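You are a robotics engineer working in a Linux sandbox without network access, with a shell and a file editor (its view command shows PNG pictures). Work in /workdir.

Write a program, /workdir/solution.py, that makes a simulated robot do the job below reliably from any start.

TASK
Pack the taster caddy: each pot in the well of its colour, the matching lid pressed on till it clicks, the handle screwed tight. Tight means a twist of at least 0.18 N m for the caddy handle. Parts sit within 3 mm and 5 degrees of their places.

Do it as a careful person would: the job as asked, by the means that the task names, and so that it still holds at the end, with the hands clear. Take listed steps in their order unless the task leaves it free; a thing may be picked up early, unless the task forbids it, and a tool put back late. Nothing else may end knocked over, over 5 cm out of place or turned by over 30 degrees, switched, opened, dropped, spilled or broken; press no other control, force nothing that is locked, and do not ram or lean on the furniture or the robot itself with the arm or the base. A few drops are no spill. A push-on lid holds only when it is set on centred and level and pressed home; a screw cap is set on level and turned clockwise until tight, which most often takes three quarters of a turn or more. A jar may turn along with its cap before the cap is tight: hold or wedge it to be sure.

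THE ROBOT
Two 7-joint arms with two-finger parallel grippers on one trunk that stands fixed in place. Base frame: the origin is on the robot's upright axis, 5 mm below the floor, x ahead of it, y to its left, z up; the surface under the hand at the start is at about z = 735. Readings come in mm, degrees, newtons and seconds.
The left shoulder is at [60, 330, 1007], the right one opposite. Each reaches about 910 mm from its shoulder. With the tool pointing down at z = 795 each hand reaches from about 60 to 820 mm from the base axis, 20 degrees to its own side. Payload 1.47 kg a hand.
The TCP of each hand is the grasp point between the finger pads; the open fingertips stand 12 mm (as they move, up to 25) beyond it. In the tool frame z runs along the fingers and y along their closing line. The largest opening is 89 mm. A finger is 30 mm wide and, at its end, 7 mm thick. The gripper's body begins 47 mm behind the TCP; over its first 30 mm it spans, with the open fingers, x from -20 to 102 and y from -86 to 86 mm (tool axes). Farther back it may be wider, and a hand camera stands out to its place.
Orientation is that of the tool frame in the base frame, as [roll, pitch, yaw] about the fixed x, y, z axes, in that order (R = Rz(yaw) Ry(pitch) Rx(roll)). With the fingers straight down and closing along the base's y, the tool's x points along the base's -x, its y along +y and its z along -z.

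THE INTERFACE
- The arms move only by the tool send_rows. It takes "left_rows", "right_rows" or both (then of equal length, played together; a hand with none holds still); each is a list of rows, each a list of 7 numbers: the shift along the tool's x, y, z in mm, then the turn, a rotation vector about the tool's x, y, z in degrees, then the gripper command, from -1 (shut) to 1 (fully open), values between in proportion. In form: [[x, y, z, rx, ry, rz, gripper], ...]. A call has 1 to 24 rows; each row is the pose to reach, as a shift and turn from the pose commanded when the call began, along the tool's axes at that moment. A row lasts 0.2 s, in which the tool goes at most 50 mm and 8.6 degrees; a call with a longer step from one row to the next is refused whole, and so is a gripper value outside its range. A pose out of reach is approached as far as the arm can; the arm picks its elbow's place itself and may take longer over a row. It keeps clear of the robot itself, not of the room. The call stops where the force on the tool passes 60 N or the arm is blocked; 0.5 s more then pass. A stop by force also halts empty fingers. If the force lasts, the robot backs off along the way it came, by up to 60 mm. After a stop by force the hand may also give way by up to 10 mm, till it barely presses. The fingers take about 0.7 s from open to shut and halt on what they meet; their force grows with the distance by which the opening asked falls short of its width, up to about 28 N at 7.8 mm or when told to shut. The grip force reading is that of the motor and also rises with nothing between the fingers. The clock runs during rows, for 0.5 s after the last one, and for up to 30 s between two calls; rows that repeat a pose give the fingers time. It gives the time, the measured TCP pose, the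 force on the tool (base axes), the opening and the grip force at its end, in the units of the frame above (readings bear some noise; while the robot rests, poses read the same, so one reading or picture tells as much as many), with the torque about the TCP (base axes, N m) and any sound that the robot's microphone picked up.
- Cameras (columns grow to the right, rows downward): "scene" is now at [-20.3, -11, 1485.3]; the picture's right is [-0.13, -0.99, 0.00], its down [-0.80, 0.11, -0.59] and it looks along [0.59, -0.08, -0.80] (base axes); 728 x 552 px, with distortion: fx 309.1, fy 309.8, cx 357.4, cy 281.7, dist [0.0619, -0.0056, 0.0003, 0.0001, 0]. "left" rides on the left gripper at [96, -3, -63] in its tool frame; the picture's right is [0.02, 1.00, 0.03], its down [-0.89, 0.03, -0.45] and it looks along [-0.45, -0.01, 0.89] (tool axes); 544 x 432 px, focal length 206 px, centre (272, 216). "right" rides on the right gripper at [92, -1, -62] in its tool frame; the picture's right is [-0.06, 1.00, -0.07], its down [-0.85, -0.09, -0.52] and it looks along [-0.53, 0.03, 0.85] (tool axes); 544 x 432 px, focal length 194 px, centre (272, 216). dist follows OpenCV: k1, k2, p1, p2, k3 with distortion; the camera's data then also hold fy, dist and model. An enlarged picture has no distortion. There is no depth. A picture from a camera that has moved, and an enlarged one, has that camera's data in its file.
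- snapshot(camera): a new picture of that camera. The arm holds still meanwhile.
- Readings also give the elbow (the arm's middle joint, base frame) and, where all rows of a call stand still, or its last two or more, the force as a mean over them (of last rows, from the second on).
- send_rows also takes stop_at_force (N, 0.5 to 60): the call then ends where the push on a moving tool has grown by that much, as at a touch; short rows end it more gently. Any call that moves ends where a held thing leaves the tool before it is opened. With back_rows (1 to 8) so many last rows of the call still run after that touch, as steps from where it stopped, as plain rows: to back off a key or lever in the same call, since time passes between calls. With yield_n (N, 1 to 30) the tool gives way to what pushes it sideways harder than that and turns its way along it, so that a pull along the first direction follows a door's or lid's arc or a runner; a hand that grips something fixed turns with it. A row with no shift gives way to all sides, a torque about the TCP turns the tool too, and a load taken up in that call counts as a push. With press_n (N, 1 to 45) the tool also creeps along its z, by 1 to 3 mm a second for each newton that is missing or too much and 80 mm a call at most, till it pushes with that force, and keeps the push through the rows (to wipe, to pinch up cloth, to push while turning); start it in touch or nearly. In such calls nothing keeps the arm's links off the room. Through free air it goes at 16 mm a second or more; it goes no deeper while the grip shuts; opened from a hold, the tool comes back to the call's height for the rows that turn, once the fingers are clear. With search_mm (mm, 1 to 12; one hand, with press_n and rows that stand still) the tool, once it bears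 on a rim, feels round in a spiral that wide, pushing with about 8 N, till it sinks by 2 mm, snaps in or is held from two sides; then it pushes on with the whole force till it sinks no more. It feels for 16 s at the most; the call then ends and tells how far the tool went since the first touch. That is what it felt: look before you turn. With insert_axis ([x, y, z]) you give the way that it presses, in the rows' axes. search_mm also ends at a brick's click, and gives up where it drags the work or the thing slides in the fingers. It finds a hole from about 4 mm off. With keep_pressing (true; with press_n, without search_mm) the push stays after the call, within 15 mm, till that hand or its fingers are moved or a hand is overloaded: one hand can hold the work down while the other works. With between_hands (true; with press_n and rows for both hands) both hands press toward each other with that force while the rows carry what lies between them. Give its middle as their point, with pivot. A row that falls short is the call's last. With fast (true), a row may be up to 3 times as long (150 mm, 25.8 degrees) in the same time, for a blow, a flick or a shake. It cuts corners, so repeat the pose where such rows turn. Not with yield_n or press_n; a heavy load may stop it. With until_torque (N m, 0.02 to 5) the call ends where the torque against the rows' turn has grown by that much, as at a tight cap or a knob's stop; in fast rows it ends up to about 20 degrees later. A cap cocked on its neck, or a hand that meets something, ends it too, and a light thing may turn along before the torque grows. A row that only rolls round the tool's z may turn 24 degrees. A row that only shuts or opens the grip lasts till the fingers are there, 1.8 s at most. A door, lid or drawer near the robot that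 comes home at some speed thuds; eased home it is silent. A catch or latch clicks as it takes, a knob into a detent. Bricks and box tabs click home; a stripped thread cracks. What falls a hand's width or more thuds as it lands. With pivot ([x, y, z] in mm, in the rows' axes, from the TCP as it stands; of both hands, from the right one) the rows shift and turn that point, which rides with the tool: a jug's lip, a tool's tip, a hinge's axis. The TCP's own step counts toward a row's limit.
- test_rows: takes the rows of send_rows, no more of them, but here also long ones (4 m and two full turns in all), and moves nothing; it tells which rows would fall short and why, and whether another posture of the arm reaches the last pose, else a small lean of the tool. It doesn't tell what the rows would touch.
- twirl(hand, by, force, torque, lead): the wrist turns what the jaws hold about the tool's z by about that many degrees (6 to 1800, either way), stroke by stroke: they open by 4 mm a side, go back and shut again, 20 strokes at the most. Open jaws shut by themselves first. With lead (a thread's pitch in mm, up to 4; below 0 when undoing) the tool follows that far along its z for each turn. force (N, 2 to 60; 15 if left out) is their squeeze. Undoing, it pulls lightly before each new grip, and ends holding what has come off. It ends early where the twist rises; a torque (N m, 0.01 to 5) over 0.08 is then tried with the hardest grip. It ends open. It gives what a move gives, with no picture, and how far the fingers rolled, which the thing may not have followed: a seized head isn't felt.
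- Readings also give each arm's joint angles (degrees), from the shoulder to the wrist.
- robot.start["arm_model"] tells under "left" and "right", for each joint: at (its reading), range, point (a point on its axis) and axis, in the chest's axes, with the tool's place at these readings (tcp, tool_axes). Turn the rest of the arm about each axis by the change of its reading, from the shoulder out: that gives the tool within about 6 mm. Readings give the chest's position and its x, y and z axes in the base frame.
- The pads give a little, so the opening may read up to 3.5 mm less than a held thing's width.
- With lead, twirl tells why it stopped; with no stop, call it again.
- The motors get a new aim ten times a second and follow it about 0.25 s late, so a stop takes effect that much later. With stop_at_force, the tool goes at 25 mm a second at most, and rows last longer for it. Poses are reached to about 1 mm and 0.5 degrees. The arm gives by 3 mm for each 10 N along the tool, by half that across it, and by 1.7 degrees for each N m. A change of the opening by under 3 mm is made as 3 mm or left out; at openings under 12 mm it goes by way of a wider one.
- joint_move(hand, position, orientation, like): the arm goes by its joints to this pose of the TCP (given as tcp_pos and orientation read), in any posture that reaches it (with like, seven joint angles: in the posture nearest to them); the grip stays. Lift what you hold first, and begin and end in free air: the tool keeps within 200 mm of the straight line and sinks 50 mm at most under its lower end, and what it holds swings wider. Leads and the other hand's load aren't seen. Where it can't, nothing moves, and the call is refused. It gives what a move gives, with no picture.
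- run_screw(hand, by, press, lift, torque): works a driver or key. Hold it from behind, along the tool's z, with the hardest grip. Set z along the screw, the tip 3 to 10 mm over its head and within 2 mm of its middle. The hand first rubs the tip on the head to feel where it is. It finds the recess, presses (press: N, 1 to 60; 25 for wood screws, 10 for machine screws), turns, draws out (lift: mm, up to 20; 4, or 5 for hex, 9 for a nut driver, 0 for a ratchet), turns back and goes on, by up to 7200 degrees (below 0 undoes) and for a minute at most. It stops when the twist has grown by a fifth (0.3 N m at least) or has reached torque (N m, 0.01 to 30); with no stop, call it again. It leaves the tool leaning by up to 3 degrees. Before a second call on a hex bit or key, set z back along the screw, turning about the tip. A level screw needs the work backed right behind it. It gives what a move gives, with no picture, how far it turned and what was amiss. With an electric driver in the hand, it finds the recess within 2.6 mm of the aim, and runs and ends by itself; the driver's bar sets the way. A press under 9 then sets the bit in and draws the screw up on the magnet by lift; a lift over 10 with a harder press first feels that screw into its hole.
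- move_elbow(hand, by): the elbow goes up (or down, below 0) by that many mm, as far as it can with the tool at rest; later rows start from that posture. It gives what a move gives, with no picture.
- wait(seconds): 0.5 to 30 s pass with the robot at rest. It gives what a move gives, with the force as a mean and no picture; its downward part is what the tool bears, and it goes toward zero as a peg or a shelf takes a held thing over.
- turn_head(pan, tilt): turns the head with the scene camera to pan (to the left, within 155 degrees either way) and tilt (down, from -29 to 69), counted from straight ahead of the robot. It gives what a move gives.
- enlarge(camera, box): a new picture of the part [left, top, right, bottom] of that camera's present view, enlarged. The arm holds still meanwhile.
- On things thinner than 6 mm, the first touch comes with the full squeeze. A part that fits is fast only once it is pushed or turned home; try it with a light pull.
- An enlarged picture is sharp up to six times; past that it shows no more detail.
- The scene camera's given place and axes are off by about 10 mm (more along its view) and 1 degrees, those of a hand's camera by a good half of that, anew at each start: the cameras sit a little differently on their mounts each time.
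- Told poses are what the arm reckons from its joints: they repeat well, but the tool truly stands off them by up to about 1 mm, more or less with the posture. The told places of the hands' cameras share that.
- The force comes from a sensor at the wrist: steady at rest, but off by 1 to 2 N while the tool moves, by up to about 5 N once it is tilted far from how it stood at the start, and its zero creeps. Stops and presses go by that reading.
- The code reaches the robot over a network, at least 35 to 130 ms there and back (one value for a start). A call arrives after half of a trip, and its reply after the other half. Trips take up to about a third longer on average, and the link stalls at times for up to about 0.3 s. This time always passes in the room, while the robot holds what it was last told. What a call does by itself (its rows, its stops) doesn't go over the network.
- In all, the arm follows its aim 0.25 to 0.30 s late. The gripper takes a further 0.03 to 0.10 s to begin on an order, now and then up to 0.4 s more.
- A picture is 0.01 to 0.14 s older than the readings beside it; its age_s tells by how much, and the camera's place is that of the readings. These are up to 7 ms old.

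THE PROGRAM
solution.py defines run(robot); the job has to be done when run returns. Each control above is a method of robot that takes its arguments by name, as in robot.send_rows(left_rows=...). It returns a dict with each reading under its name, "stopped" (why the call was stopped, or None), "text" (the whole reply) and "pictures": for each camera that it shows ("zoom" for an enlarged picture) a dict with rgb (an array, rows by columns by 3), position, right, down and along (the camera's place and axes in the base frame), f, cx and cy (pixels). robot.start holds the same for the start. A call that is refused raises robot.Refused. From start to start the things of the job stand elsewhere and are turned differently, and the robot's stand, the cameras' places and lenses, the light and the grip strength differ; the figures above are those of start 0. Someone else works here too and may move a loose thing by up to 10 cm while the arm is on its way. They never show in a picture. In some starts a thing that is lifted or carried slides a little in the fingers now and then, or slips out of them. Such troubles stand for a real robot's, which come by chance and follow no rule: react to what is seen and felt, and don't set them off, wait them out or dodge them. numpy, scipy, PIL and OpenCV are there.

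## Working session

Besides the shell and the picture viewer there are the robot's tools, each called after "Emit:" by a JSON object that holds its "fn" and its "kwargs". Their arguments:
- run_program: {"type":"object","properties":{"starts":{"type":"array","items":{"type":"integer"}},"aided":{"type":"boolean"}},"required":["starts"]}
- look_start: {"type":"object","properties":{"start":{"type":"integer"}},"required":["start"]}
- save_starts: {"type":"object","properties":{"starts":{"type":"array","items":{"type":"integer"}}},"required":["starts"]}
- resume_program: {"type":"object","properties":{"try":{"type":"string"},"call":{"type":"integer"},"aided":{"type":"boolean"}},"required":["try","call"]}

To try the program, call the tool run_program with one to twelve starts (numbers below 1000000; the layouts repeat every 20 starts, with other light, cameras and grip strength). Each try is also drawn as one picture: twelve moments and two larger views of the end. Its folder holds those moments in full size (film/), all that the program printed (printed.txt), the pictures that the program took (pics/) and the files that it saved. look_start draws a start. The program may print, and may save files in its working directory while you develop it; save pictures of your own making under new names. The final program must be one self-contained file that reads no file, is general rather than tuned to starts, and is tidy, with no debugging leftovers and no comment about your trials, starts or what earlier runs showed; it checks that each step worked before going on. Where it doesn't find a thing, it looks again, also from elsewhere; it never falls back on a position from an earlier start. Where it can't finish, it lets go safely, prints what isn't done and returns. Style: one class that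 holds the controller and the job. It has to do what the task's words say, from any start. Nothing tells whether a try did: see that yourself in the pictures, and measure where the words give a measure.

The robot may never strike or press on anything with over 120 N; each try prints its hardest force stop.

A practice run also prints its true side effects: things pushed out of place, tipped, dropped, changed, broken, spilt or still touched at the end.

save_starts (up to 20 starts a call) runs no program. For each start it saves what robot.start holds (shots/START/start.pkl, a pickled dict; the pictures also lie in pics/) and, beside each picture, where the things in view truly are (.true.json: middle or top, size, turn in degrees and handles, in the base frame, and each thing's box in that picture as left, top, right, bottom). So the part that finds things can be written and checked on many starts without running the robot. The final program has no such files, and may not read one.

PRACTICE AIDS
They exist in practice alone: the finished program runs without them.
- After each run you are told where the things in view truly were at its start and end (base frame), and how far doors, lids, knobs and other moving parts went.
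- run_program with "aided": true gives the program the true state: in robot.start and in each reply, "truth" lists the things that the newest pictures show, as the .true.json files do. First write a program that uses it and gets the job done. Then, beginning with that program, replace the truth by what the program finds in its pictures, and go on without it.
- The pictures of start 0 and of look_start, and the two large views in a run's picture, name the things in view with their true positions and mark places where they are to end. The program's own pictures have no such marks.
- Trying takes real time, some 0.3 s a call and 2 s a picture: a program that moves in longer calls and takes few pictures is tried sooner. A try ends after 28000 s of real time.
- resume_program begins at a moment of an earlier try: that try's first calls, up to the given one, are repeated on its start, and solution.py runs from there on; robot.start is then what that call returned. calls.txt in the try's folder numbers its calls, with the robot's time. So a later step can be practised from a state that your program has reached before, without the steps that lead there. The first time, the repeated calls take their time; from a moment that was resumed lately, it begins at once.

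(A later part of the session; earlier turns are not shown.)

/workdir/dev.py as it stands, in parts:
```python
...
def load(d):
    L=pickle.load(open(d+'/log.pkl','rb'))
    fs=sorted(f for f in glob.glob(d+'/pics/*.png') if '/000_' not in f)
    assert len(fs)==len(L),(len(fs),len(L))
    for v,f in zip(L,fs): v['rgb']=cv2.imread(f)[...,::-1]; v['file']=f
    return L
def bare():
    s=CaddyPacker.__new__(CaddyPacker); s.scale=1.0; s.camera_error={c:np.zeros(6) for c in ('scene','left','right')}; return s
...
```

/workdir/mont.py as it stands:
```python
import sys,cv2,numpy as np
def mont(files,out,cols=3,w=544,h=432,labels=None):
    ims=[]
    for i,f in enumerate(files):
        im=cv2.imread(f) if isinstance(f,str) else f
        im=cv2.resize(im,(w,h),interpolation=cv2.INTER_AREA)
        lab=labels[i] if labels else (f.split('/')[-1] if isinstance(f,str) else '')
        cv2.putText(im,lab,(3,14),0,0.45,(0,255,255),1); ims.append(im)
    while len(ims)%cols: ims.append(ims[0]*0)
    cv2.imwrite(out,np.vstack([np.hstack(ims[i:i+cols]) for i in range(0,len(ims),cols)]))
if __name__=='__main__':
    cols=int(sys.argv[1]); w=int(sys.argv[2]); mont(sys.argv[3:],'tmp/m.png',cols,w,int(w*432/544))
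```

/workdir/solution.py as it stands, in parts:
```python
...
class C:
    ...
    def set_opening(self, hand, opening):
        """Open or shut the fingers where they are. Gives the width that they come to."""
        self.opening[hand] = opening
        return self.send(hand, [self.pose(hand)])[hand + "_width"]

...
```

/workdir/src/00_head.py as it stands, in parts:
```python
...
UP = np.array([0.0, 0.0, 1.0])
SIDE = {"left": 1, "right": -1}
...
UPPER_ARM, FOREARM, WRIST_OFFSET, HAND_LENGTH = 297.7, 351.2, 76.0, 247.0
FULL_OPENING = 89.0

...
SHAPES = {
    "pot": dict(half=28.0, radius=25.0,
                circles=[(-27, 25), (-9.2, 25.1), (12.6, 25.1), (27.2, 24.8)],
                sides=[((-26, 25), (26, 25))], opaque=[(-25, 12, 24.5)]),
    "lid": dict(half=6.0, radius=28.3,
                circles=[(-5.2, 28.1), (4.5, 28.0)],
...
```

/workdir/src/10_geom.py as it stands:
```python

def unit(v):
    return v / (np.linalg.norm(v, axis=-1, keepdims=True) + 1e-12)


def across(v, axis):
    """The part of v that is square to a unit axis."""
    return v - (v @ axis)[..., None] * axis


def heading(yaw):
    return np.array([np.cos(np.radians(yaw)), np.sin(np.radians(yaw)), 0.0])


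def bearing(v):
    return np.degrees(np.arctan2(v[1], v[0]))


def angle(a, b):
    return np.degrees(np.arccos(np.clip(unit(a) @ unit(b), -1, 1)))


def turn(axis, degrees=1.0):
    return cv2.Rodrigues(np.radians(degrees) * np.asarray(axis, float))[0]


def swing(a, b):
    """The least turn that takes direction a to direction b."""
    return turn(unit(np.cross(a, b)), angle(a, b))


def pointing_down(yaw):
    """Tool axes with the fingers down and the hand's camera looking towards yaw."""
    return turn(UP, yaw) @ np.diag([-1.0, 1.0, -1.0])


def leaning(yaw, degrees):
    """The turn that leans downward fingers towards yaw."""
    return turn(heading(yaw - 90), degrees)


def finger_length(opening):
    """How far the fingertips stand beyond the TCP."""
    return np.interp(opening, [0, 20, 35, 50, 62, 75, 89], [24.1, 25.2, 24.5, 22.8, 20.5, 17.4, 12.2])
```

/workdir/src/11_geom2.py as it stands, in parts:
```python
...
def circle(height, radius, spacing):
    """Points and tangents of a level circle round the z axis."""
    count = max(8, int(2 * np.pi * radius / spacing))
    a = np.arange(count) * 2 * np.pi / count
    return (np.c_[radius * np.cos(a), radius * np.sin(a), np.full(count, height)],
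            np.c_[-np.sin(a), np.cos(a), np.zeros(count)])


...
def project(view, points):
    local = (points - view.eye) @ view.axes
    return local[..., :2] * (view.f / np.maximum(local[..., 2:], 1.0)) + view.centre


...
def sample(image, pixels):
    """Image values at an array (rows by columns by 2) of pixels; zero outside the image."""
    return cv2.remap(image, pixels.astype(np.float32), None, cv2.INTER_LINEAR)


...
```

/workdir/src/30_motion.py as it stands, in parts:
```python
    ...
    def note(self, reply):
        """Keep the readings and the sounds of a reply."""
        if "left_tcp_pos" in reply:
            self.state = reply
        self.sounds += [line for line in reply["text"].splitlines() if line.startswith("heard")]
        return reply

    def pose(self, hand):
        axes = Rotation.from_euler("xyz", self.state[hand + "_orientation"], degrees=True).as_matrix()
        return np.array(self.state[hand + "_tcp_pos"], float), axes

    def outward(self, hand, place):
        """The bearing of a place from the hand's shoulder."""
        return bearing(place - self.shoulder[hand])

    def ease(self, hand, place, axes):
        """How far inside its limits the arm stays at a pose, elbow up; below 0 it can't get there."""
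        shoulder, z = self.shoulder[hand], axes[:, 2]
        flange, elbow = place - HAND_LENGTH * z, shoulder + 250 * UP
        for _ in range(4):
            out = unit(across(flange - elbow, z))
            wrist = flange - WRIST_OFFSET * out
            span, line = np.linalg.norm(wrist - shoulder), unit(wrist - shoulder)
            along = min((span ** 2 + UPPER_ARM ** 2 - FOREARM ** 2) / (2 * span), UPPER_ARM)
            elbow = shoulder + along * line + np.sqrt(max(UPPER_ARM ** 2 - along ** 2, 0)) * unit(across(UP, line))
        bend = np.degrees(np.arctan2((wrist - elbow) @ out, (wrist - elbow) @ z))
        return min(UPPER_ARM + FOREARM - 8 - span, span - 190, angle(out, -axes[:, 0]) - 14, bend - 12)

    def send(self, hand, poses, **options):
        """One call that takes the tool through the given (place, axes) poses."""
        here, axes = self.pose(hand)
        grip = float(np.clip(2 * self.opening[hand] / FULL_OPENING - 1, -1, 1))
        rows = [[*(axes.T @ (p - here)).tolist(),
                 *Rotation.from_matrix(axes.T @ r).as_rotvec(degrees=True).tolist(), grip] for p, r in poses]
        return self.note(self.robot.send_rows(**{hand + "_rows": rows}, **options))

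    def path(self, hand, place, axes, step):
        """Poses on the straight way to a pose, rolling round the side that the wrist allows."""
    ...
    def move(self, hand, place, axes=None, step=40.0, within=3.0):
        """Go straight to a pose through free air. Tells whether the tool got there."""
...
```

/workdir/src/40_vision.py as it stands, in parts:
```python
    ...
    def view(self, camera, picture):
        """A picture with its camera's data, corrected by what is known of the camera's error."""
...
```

```bash
cd /workdir
python3 - <<'E'
import pickle,numpy as np
np.set_printoptions(suppress=True,precision=3,linewidth=200)
s=pickle.load(open('shots/0/start.pkl','rb'))
for h in ('left','right'):
    m=s['arm_model'][h]
    for k,v in m.items(): print(h,k,np.array(v).tolist())
print([k for k in s])
E
cat runs/010_start6/printed.txt | cut -c1-400 | head -20; cat runs/010_start3/printed.txt | cut -c1-300| head
```

```text
left at [25.02, 0.54, 8.3, 113.39, -0.18, 66.06, -146.62]
left range [[-175.0, 175.0], [-116.0, 118.0], [-175.0, 175.0], [-3.0, 181.0], [-175.0, 175.0], [-95.0, 178.0], [-175.0, 175.0]]
left point [[60.0, 330.0, 0.0], [60.0, 330.0, 0.0], [62.5, 328.8, 293.0], [106.4, 300.0, 292.5], [394.2, 110.7, 224.4], [394.2, 110.7, 224.4], [457.8, 69.0, 127.4]]
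left axis [[0.0, 0.0, -1.0], [0.4229, 0.9062, 0.0], [-0.0086, 0.004, -1.0], [0.5493, 0.8357, -0.0014], [-0.7635, 0.5025, 0.4056], [0.5504, 0.8349, 0.0016], [-0.0011, -0.0012, 1.0]]
left slides [False, False, False, False, False, False, False]
left tcp [457.9, 69.2, -22.4]
left tool_axes [[-1.0, 0.0002, -0.0011], [0.0002, 1.0, 0.0012], [0.0011, 0.0012, -1.0]]
right at [63.51, -36.13, -35.74, 123.77, -20.17, 87.04, -145.61]
right range [[-175.0, 175.0], [-116.0, 118.0], [-175.0, 175.0], [-3.0, 181.0], [-175.0, 175.0], [-95.0, 178.0], [-175.0, 175.0]]
right point [[60.0, -330.0, 0.0], [60.0, -330.0, 0.0], [-17.0, -484.6, 236.7], [25.7, -467.5, 261.8], [326.1, -294.0, 316.9], [326.1, -294.0, 316.9], [388.8, -251.1, 219.9]]
right axis [[0.0, 0.0, 1.0], [-0.895, 0.446, 0.0], [-0.263, -0.5277, 0.8077], [-0.5161, 0.7843, 0.3443], [0.8238, 0.5646, -0.0512], [-0.5653, 0.8249, 0.0], [0.0003, 0.0003, -1.0]]
right slides [False, False, False, False, False, False, False]
right tcp [388.8, -251.0, 70.2]
right tool_axes [[-1.0, -0.0006, -0.0003], [-0.0006, 1.0, 0.0003], [0.0003, 0.0003, -1.0]]
['stopped', 'text', 't', 'left_tcp_pos', 'left_orientation', 'left_wrist_force', 'left_ft_torque', 'left_width', 'left_grasp_force', 'left_joint angles', 'left_elbow', 'right_tcp_pos', 'right_orientation', 'right_wrist_force', 'right_ft_torque', 'right_width', 'right_grasp_force', 'right_joint angles', 'right_elbow', 'chest position', 'chest axes', 'head pan, tilt', 'pictures', 'arm_model']
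park fail t: 9.3
left_tcp_pos: [241.3, 619.2, 1020.1]
left_orientation: [-179.8, 0.0, -82.0]
left_wrist_force: [0.2, -0.6, -0.3]
left_ft_torque: [0.08, 0.03, 0.02]
left_width: 88.9
left_grasp_force: 0.1
left_joint angles: [-9.3, -36.0, -38.2, 132.8, -21.8, 77.7, -119.0]
left_elbow: [-82.1, 339.9, 1268.0]
right_tcp_pos: [420.7, -421.0, 1035.2]
right_orientation: [-179.9, 0.0, -126.3]
right_wrist_force: [-0.2, -0.1, -0.2]
right_ft_torque: [0.01, -0.02, 0.01]
right_width: 88.9
right_grasp_force: 0.0
right_joint angles: [125.6, -107.5, -25.5, 115.5, -76.7, 155.0, -175.3]
right_elbow: [248.9, -555.9, 964.1]
right hand out of reach, approached as far as the arm can: row 1 (row 1: the arm would meet the robot's body; short by 9.0 mm and 7.0 degrees)
right joints allow a turn about the tool's z of: [360.0, 0.0]
chest position: [-0.0, 0.1, 1006.9]
low elbow left [750. 249. 882.] [163.4, -67.5, -116.2, 46.7, -56.1, 88.0, -76.5]
```

```bash
cd /workdir && python3 - <<'E'
s=open('src/30_motion.py').read()
a=s.index("    def ease("); b=s.index("    def send(")
s=s[:a]+'''    def posture(self, hand, place, axes):
        """The elbow-up joint angles for a pose, and how far inside its limits the arm stays there."""
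        shoulder, z = self.shoulder[hand], axes[:, 2]
        forearm = heading(self.outward(hand, place))
        for _ in range(3):
            out = unit(across(forearm, z))
            wrist = place - HAND_LENGTH * z - WRIST_OFFSET * out - shoulder
            span, yaw = np.linalg.norm(wrist), bearing(wrist)
            upper = angle(wrist, UP) - corner(span, UPPER_ARM, FOREARM)
            lower = angle(wrist, UP) + corner(span, FOREARM, UPPER_ARM) + FOREARM_KINK
            forearm = leaning(yaw, -lower) @ UP
        bend = angle(forearm, z) * np.sign(forearm @ out)
        twist = signed_angle(heading(yaw + 90), np.cross(forearm, z), forearm)
        roll = signed_angle(out, axes[:, 0], -z)
        side, upper = SIDE[hand], upper - UPPER_ARM_KINK
        ease = min(UPPER_ARM + FOREARM - 8 - span, span - 200, 166 - abs(roll), bend - 14)
        return np.array([-side * yaw, upper, 0, lower - upper, -side * twist, bend, side * roll]), ease

'''+s[b:]
open('src/30_motion.py','w').write(s)
s=open('src/10_geom.py').read()
s=s.replace('''def turn(axis''','''def signed_angle(a, b, axis):
    return np.degrees(np.arctan2(np.cross(a, b) @ axis, a @ b))


def corner(a, b, opposite):
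    """The angle between two sides of a triangle."""
    return np.degrees(np.arccos(np.clip((a * a + b * b - opposite ** 2) / (2 * a * b), -1, 1)))


def turn(axis''')
open('src/10_geom.py','w').write(s)
s=open('src/00_head.py').read()
s=s.replace("FULL_OPENING =","UPPER_ARM_KINK, FOREARM_KINK = 10.2, 12.8\nFULL_OPENING =")
open('src/00_head.py','w').write(s)
E
cat > mk.py <<'E'
"""mk.py extra.py : library pieces below src/5 + an experiment"""
import glob,sys
s=''
for f in sorted(glob.glob('src/[0-4]*.py')):
    if f>='src/3' and 'class ' not in s: s+='\nclass C:\n'
    s+=open(f).read()
open('solution.py','w').write(s+open(sys.argv[1]).read())
E
cat > tmp/x_arm.py <<'E'
    def __init__(self, robot):
        self.robot=robot; self.state=robot.start; self.sounds=[]
        self.opening={h:89. for h in SIDE}
        self.shoulder={h:np.array(robot.start['chest position'])+robot.start['arm_model'][h]['point'][0] for h in SIDE}
    def jm(s,h,p,R):
        q,e=s.posture(h,p,R); t=s.state['t']
        try: o=s.note(s.robot.joint_move(hand=h,position=p.tolist(),orientation=Rotation.from_matrix(R).as_euler('xyz',degrees=True).tolist(),like=q.tolist()))
        except s.robot.Refused as x: print('REF',h,p,round(e),x); return
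        print('jm',h,p,round(e),np.round(q),np.round(o[h+'_joint angles']-q),np.round(s.pose(h)[0]-p,1),round(o['t']-t,1),o['stopped'])
    def rw(s,h,p,R):
        q,e=s.posture(h,p,R); t=s.state['t']; ok=s.move(h,p,R); o=s.state
        print('  rows',ok,p,round(e),np.round(q),np.round(o[h+'_joint angles']-q),np.round(s.pose(h)[0]-p,1),round(o['t']-t,1),o['stopped'])
def run(robot):
    np.set_printoptions(suppress=True,linewidth=200)
    s=C(robot)
    def P(h,x,y,z,rel,out=0):
        p=np.array([x,y*SIDE[h],z*1.]); az=s.outward(h,p); return p,leaning(az,out)@pointing_down(az+SIDE[h]*rel)
    for h in SIDE: s.jm(h,*P(h,260,680,1000,90))
    print(s.state['text'])
    for h in SIDE:
        s.jm(h,*P(h,600,0,950,30))
        s.jm(h,*P(h,560,0,950,170))
        s.jm(h,*P(h,350,330,900,270))
        s.rw(h,*P(h,600,-50,900,270))
        s.rw(h,*P(h,320,330,900,180))
        s.rw(h,*P(h,620,-80,900,180))
        s.rw(h,*P(h,320,330,900,90))
        s.rw(h,*P(h,620,-80,900,90))
        s.jm(h,*s.pose(h))
        s.jm(h,*P(h,700,-150,900,180,25))
        s.rw(h,*P(h,500,300,900,180,25))
        s.rw(h,*P(h,500,300,900,180,50))
        s.rw(h,*P(h,500,300,900,180,-40))
        s.jm(h,*P(h,260,680,1000,90))
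E
python3 mk.py tmp/x_arm.py
```

```text
(no output)
```

Emit:
{"fn": "run_program", "kwargs": {"starts": [6], "aided": true}}

```text
start 6: the program ran to its end; ended at 89 s after 31 calls; force stops 0; side effects: none; picture: runs/011_start6/film.png
truly, at the start (base frame, mm): taster caddy middle [586.0, -28.0, 749.0], turned -163.0 degrees; red cracker pot middle [710.0, -392.0, 757.0], turned -146.0 degrees; green cracker pot middle [590.0, -342.0, 765.0], turned -19.0 degrees; orange cracker pot middle [554.0, 257.0, 765.0], turned -103.0 degrees; cream cracker pot middle [739.0, 235.0, 765.0], turned -74.0 degrees; red pot lid middle [499.0, 135.0, 742.0], turned 169.0 degrees; green pot lid middle [490.0, -324.0, 742.0], turned -39.0 degrees; orange pot lid middle [751.0, 162.0, 742.0], turned 36.0 degrees; cream pot lid middle [482.0, -215.0, 742.0], turned -63.0 degrees; caddy handle middle [604.0, -182.0, 748.0], turned 143.0 degrees; brown mailer left lid wing middle [537.0, -513.0, 729.0], turned to 0.0 degrees (shut 90.0, open 0.0); caddy parts board middle [620.0, -263.0, 732.0], turned -83.0 degrees; caddy parts board middle [629.0, 210.0, 732.0], turned -89.0 degrees; brown mailer left back ear middle [475.0, -579.0, 729.0], turned to 0.0 degrees (shut 90.0, open 0.0); brown mailer tuck flap middle [670.0, -505.0, 729.0], turned to -0.0 degrees (shut 90.0, open 0.0); brown mailer lid middle [625.0, -573.0, 729.0], turned to -0.0 degrees (shut 90.0, open 0.0)
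truly, at the end (base frame, mm): taster caddy middle [586.0, -28.0, 749.0], turned -163.0 degrees; red cracker pot middle [710.0, -392.0, 757.0], turned -146.0 degrees; green cracker pot middle [590.0, -342.0, 765.0], turned -19.0 degrees; orange cracker pot middle [554.0, 257.0, 765.0], turned -103.0 degrees; cream cracker pot middle [739.0, 235.0, 765.0], turned -74.0 degrees; red pot lid middle [499.0, 135.0, 742.0], turned 169.0 degrees; green pot lid middle [490.0, -324.0, 742.0], turned -39.0 degrees; orange pot lid middle [751.0, 162.0, 742.0], turned 36.0 degrees; cream pot lid middle [482.0, -215.0, 742.0], turned -63.0 degrees; caddy handle middle [604.0, -182.0, 748.0], turned 143.0 degrees; brown mailer left front ear middle [379.0, -724.0, 729.0], turned to -0.0 degrees (shut 90.0, open 0.0); brown mailer left inner wall middle [375.0, -617.0, 729.0], turned to 0.0 degrees (shut 90.0, open 0.0); brown mailer left wall top middle [399.0, -633.0, 729.0], turned to 0.0 degrees (shut 90.0, open 0.0); brown mailer left outer wall middle [424.0, -650.0, 729.0], turned to 0.0 degrees (shut 90.0, open 0.0); brown mailer left back ear middle [475.0, -579.0, 729.0], turned to 0.0 degrees (shut 90.0, open 0.0); brown mailer front wall middle [480.0, -792.0, 729.0], turned to 0.0 degrees (shut 90.0, open 0.0)
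truly, parts that move: brown mailer left lid wing turns from 90 (shut) to 0 (open) degrees: 0 at the start, 0 to 0 on the way, 0 at the end; brown mailer left back ear turns from 90 (shut) to 0 (open) degrees: 0 at the start, 0 to 0 on the way, 0 at the end; brown mailer tuck flap turns from 90 (shut) to 0 (open) degrees: -0 at the start, -0 to -0 on the way, -0 at the end; brown mailer lid turns from 90 (shut) to 0 (open) degrees: -0 at the start, -0 to -0 on the way, -0 at the end; brown mailer left inner wall turns from 90 (shut) to 0 (open) degrees: 0 at the start, 0 to 0 on the way, 0 at the end; brown mailer left front ear turns from 90 (shut) to 0 (open) degrees: -0 at the start, -0 to -0 on the way, -0 at the end; brown mailer left wall top turns from 90 (shut) to 0 (open) degrees: 0 at the start, 0 to 0 on the way, 0 at the end; brown mailer left outer wall turns from 90 (shut) to 0 (open) degrees: 0 at the start, 0 to 0 on the way, 0 at the end
.  79. -90.] [-1.  0.  2. -0. -1.  0.  0.] [0.  0.4 0.4] 1.2 None
jm left [ 700. -150.  900.] 8 [37. 58.  0. 49.  0. 48. -0.] [ 0.  0. -1. -0.  1.  0. -1.] [-0.1  0.  -0.4] 2.6 None
  rows True [500. 300. 900.] 1 [  4. -12.   0. 153.  -0.  15.  -0.] [ 17.  -1. -19.   0. -13.   0.  10.] [-2.1  0.3 -0.3] 3.3 None
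  rows True [500. 300. 900.] -14 [  4.  -9.   0. 145. 180.   5. 180.] [ -34.    3.   31.   23. -187.  -38. -173.] [ 1.4 -0.7  1.2] 1.4 None
  rows True [500. 300. 900.] 84 [  4.  32.   0.  85.  -0. 103.  -0.] [ 26.   5. -34.  -0.  14.   2. -12.] [-0.2 -0.4 -0.7] 3.6 None
jm left [ 260.  680. 1000.] 54 [-60. -14.   0. 126.  -0.  68. -90.] [ 2. -0. -2.  0. -0. -0.  0.] [-0.6  0.2 -0.5] 2.5 None
jm right [600.   0. 950.] 16 [  31.   34.    0.   73.   -0.   73. -150.] [-0.  0.  0. -0. -0.  0. -0.] [-0.3  0.7 -1.3] 2.6 None
jm right [560.   0. 950.] 55 [ 33.  26.   0.  85.  -0.  69. -10.] [-0. -0.  0. -0. -0. -0. -0.] [-0.1 -0.   0.2] 3.6 None
jm right [ 350. -330.  900.] 40 [ -0. -32.   0. 157.  -0.  54.  90.] [-1. -0.  1.  0.  1. -0. -1.] [-0.5 -0.6 -0.3] 2.7 None
  rows True [600.  50. 900.] 40 [35. 42.  0. 68.  0. 70. 90.] [-11.   1.  18.  -1. -13.   1.   6.] [-1.   1.9 -0.4] 3.1 None
  rows True [ 320. -330.  900.] 31 [ -0. -40.   0. 162.   0.  57.  -0.] [-1.  0.  0. -0.  0. -0. -1.] [ 1.  -0.6 -0.3] 3.0 None
  rows True [620.  80. 900.] 7 [36. 53.  0. 48. -0. 79. -0.] [ -7.   1.  16.  -1. -14.   1.   5.] [-0.4 -0.6 -0.5] 3.3 None
  rows True [ 320. -330.  900.] 31 [ -0. -40.   0. 162.   0.  57. -90.] [-1.  0.  1.  0.  1. -1. -1.] [ 0.4  0.6 -2.8] 3.4 None
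  rows True [620.  80. 900.] 7 [ 36.  53.   0.  48.  -0.  79. -90.] [ -7.   1.  17.  -1. -14.   1.   5.] [-0.4 -0.7 -0.5] 3.2 None
jm right [619.6  79.3 899.5] 7 [ 36.  54.   0.  48.  -0.  79. -90.] [-0. -0.  1. -0. -1. -0.  0.] [-0.2  0.3  0.7] 1.3 None
jm right [700. 150. 900.] 9 [37. 58.  0. 49. -0. 48. -0.] [ 1.  0. -2. -0.  2. -0. -1.] [ 0.3  0.1 -0.2] 2.6 None
  rows True [ 500. -300.  900.] 1 [  4. -12.   0. 153.  -0.  15.   0.] [ 18.  -1. -20.  -1. -12.   1.   9.] [ 0.7 -0.5  1.8] 4.0 None
  rows True [ 500. -300.  900.] -14 [   4.   -9.    0.  145.  180.    5. -180.] [ -34.    3.   32.   23. -188.  -38.  187.] [-0.6 -0.4  0.3] 2.2 None
  rows True [ 500. -300.  900.] 84 [  4.  32.   0.  85.  -0. 103.   0.] [ 24.   4. -32.  -0.  13.   1. -11.] [0.9 0.5 0.5] 3.4 None
jm right [ 260. -680. 1000.] 54 [-60. -14.   0. 126.  -0.  68. -90.] [ 3.  0. -3.  0. -0. -0.  0.] [-0.2 -0.1 -0.4] 2.5 None
```

```bash
cd /workdir
cat > tmp/x_grip.py <<'E'
    def __init__(self, robot):
        self.robot=robot; self.state=robot.start; self.sounds=[]
        self.opening={h:89. for h in SIDE}
        self.shoulder={h:np.array(robot.start['chest position'])+robot.start['arm_model'][h]['point'][0] for h in SIDE}
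    def jm(s,h,p,R):
        q,e=s.posture(h,p,R); t=s.state['t']
        o=s.note(s.robot.joint_move(hand=h,position=p.tolist(),orientation=Rotation.from_matrix(R).as_euler('xyz',degrees=True).tolist(),like=q.tolist()))
import pickle
def run(robot):
    np.set_printoptions(suppress=True,linewidth=200)
    s=C(robot)
    def P(h,x,y,z,rel,out=0):
        p=np.array([x,y*SIDE[h],z*1.]); az=s.outward(h,p); return p,leaning(az,out)@pointing_down(az+SIDE[h]*rel)
    for h in SIDE: s.jm(h,*P(h,260,680,1000,90))
    s.note(robot.turn_head(pan=0,tilt=40)); c=robot.snapshot(camera='scene')['pictures']['scene']; A=np.array([c['right'],c['down'],c['along']]).T
    p=np.array([470,60,1000.]); d=unit(p-c['position']); z=unit(across(np.array([-.3,1,-.6]),d)); log=[]
    for x,ws in ((d,(89,70,50,0)),(np.cross(d,z),(60,))):
        R=np.array([x,np.cross(z,x),z]).T
        s.jm('right',p,R)
        for w in ws:
            s.set_opening('right',w); q,R=s.pose('right'); e=(q-R[:,2]*(50 if w!=60 else 100)-c['position'])@A; u=e[:2]/e[2]*c['f']+[c['cx'],c['cy']]; k=(130 if w!=60 else 190)*c['f']/e[2]
            o=robot.enlarge(camera='scene',box=np.r_[u-k,u+k].astype(int).tolist())['pictures']['zoom']; log.append((o,q,R,w))
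    pickle.dump(log,open('g.pkl','wb'))
E
python3 mk.py tmp/x_grip.py
```

```text
(no output)
```

Emit:
{"fn": "run_program", "kwargs": {"starts": [2], "aided": true}}

```text
start 2: the program ran to its end; ended at 21 s after 16 calls; force stops 0; side effects: none; picture: runs/012_start2/film.png
truly, at the start (base frame, mm): taster caddy middle [580.0, 130.0, 747.0], turned 8.0 degrees; red cracker pot middle [543.0, -143.0, 763.0], turned 29.0 degrees; green cracker pot middle [611.0, 417.0, 755.0], turned 80.0 degrees; orange cracker pot middle [368.0, -96.0, 758.0], turned -82.0 degrees; cream cracker pot middle [550.0, 297.0, 763.0], turned -16.0 degrees; red pot lid middle [341.0, 225.0, 740.0], turned 78.0 degrees; green pot lid middle [352.0, 346.0, 742.0], turned -120.0 degrees; orange pot lid middle [569.0, -63.0, 742.0], turned 25.0 degrees; cream pot lid middle [412.0, -180.0, 742.0], turned 125.0 degrees; caddy handle middle [453.0, -113.0, 752.0], turned -140.0 degrees; caddy parts board middle [528.0, -153.0, 732.0], turned -100.0 degrees; caddy parts board middle [451.0, 336.0, 732.0], turned -86.0 degrees; caddy leaflet middle [848.0, 58.0, 861.0], turned -92.0 degrees
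truly, at the end (base frame, mm): taster caddy middle [580.0, 130.0, 747.0], turned 8.0 degrees; red cracker pot middle [543.0, -143.0, 763.0], turned 29.0 degrees; green cracker pot middle [611.0, 417.0, 755.0], turned 80.0 degrees; orange cracker pot middle [368.0, -96.0, 758.0], turned -82.0 degrees; cream cracker pot middle [550.0, 297.0, 763.0], turned -16.0 degrees; red pot lid middle [341.0, 225.0, 740.0], turned 78.0 degrees; green pot lid middle [352.0, 346.0, 742.0], turned -120.0 degrees; orange pot lid middle [569.0, -63.0, 742.0], turned 25.0 degrees; cream pot lid middle [412.0, -180.0, 742.0], turned 125.0 degrees; caddy handle middle [453.0, -113.0, 752.0], turned -140.0 degrees; caddy parts board middle [528.0, -153.0, 732.0], turned -100.0 degrees; caddy parts board middle [451.0, 336.0, 732.0], turned -86.0 degrees; caddy leaflet middle [848.0, 58.0, 861.0], turned -92.0 degrees
truly, parts that move: brown mailer left front ear turns from 90 (shut) to 0 (open) degrees: -0 at the start, -0 to -0 on the way, -0 at the end; brown mailer front wall turns from 90 (shut) to 0 (open) degrees: 0 at the start, 0 to 0 on the way, 0 at the end; brown mailer left outer wall turns from 90 (shut) to 0 (open) degrees: 0 at the start, 0 to 0 on the way, 0 at the end; brown mailer right front ear turns from 90 (shut) to 0 (open) degrees: -0 at the start, -0 to -0 on the way, -0 at the end; brown mailer left wall top turns from 90 (shut) to 0 (open) degrees: 0 at the start, 0 to 0 on the way, 0 at the end
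```

```bash
cd /workdir && cat > tmp/g.py <<'E'
import sys; sys.path.insert(0,'.')
from dev import *
L=pickle.load(open('runs/012_start2/g.pkl','rb')); s=bare(); ims=[]
for o,p,R,w in L:
    v=s.view('scene',o)
    k=2 if w!=60 else 1.25
    a,b=np.meshgrid((np.arange(480)-240)/k,(np.arange(440)-(360))/k)
    P=p+a[...,None]*R[:,1 if w!=60 else 0]+b[...,None]*R[:,2]
    im=(255*(sample(v.rgb,project(v,P))/255)**.6)[...,::-1].astype(np.uint8).copy()
    for t in range(-300,300,20):
        for u in range(-300,300,20): cv2.circle(im,(int(240+t*k),int(360+u*k)),1 if t%100 or u%100 else 3,(0,255,255),-1)
    ims.append(im)
mont(ims,'tmp/m.png',3,480,440,[str(l[3]) for l in L])
E
python3 tmp/g.py
```

```text
(no output)
```

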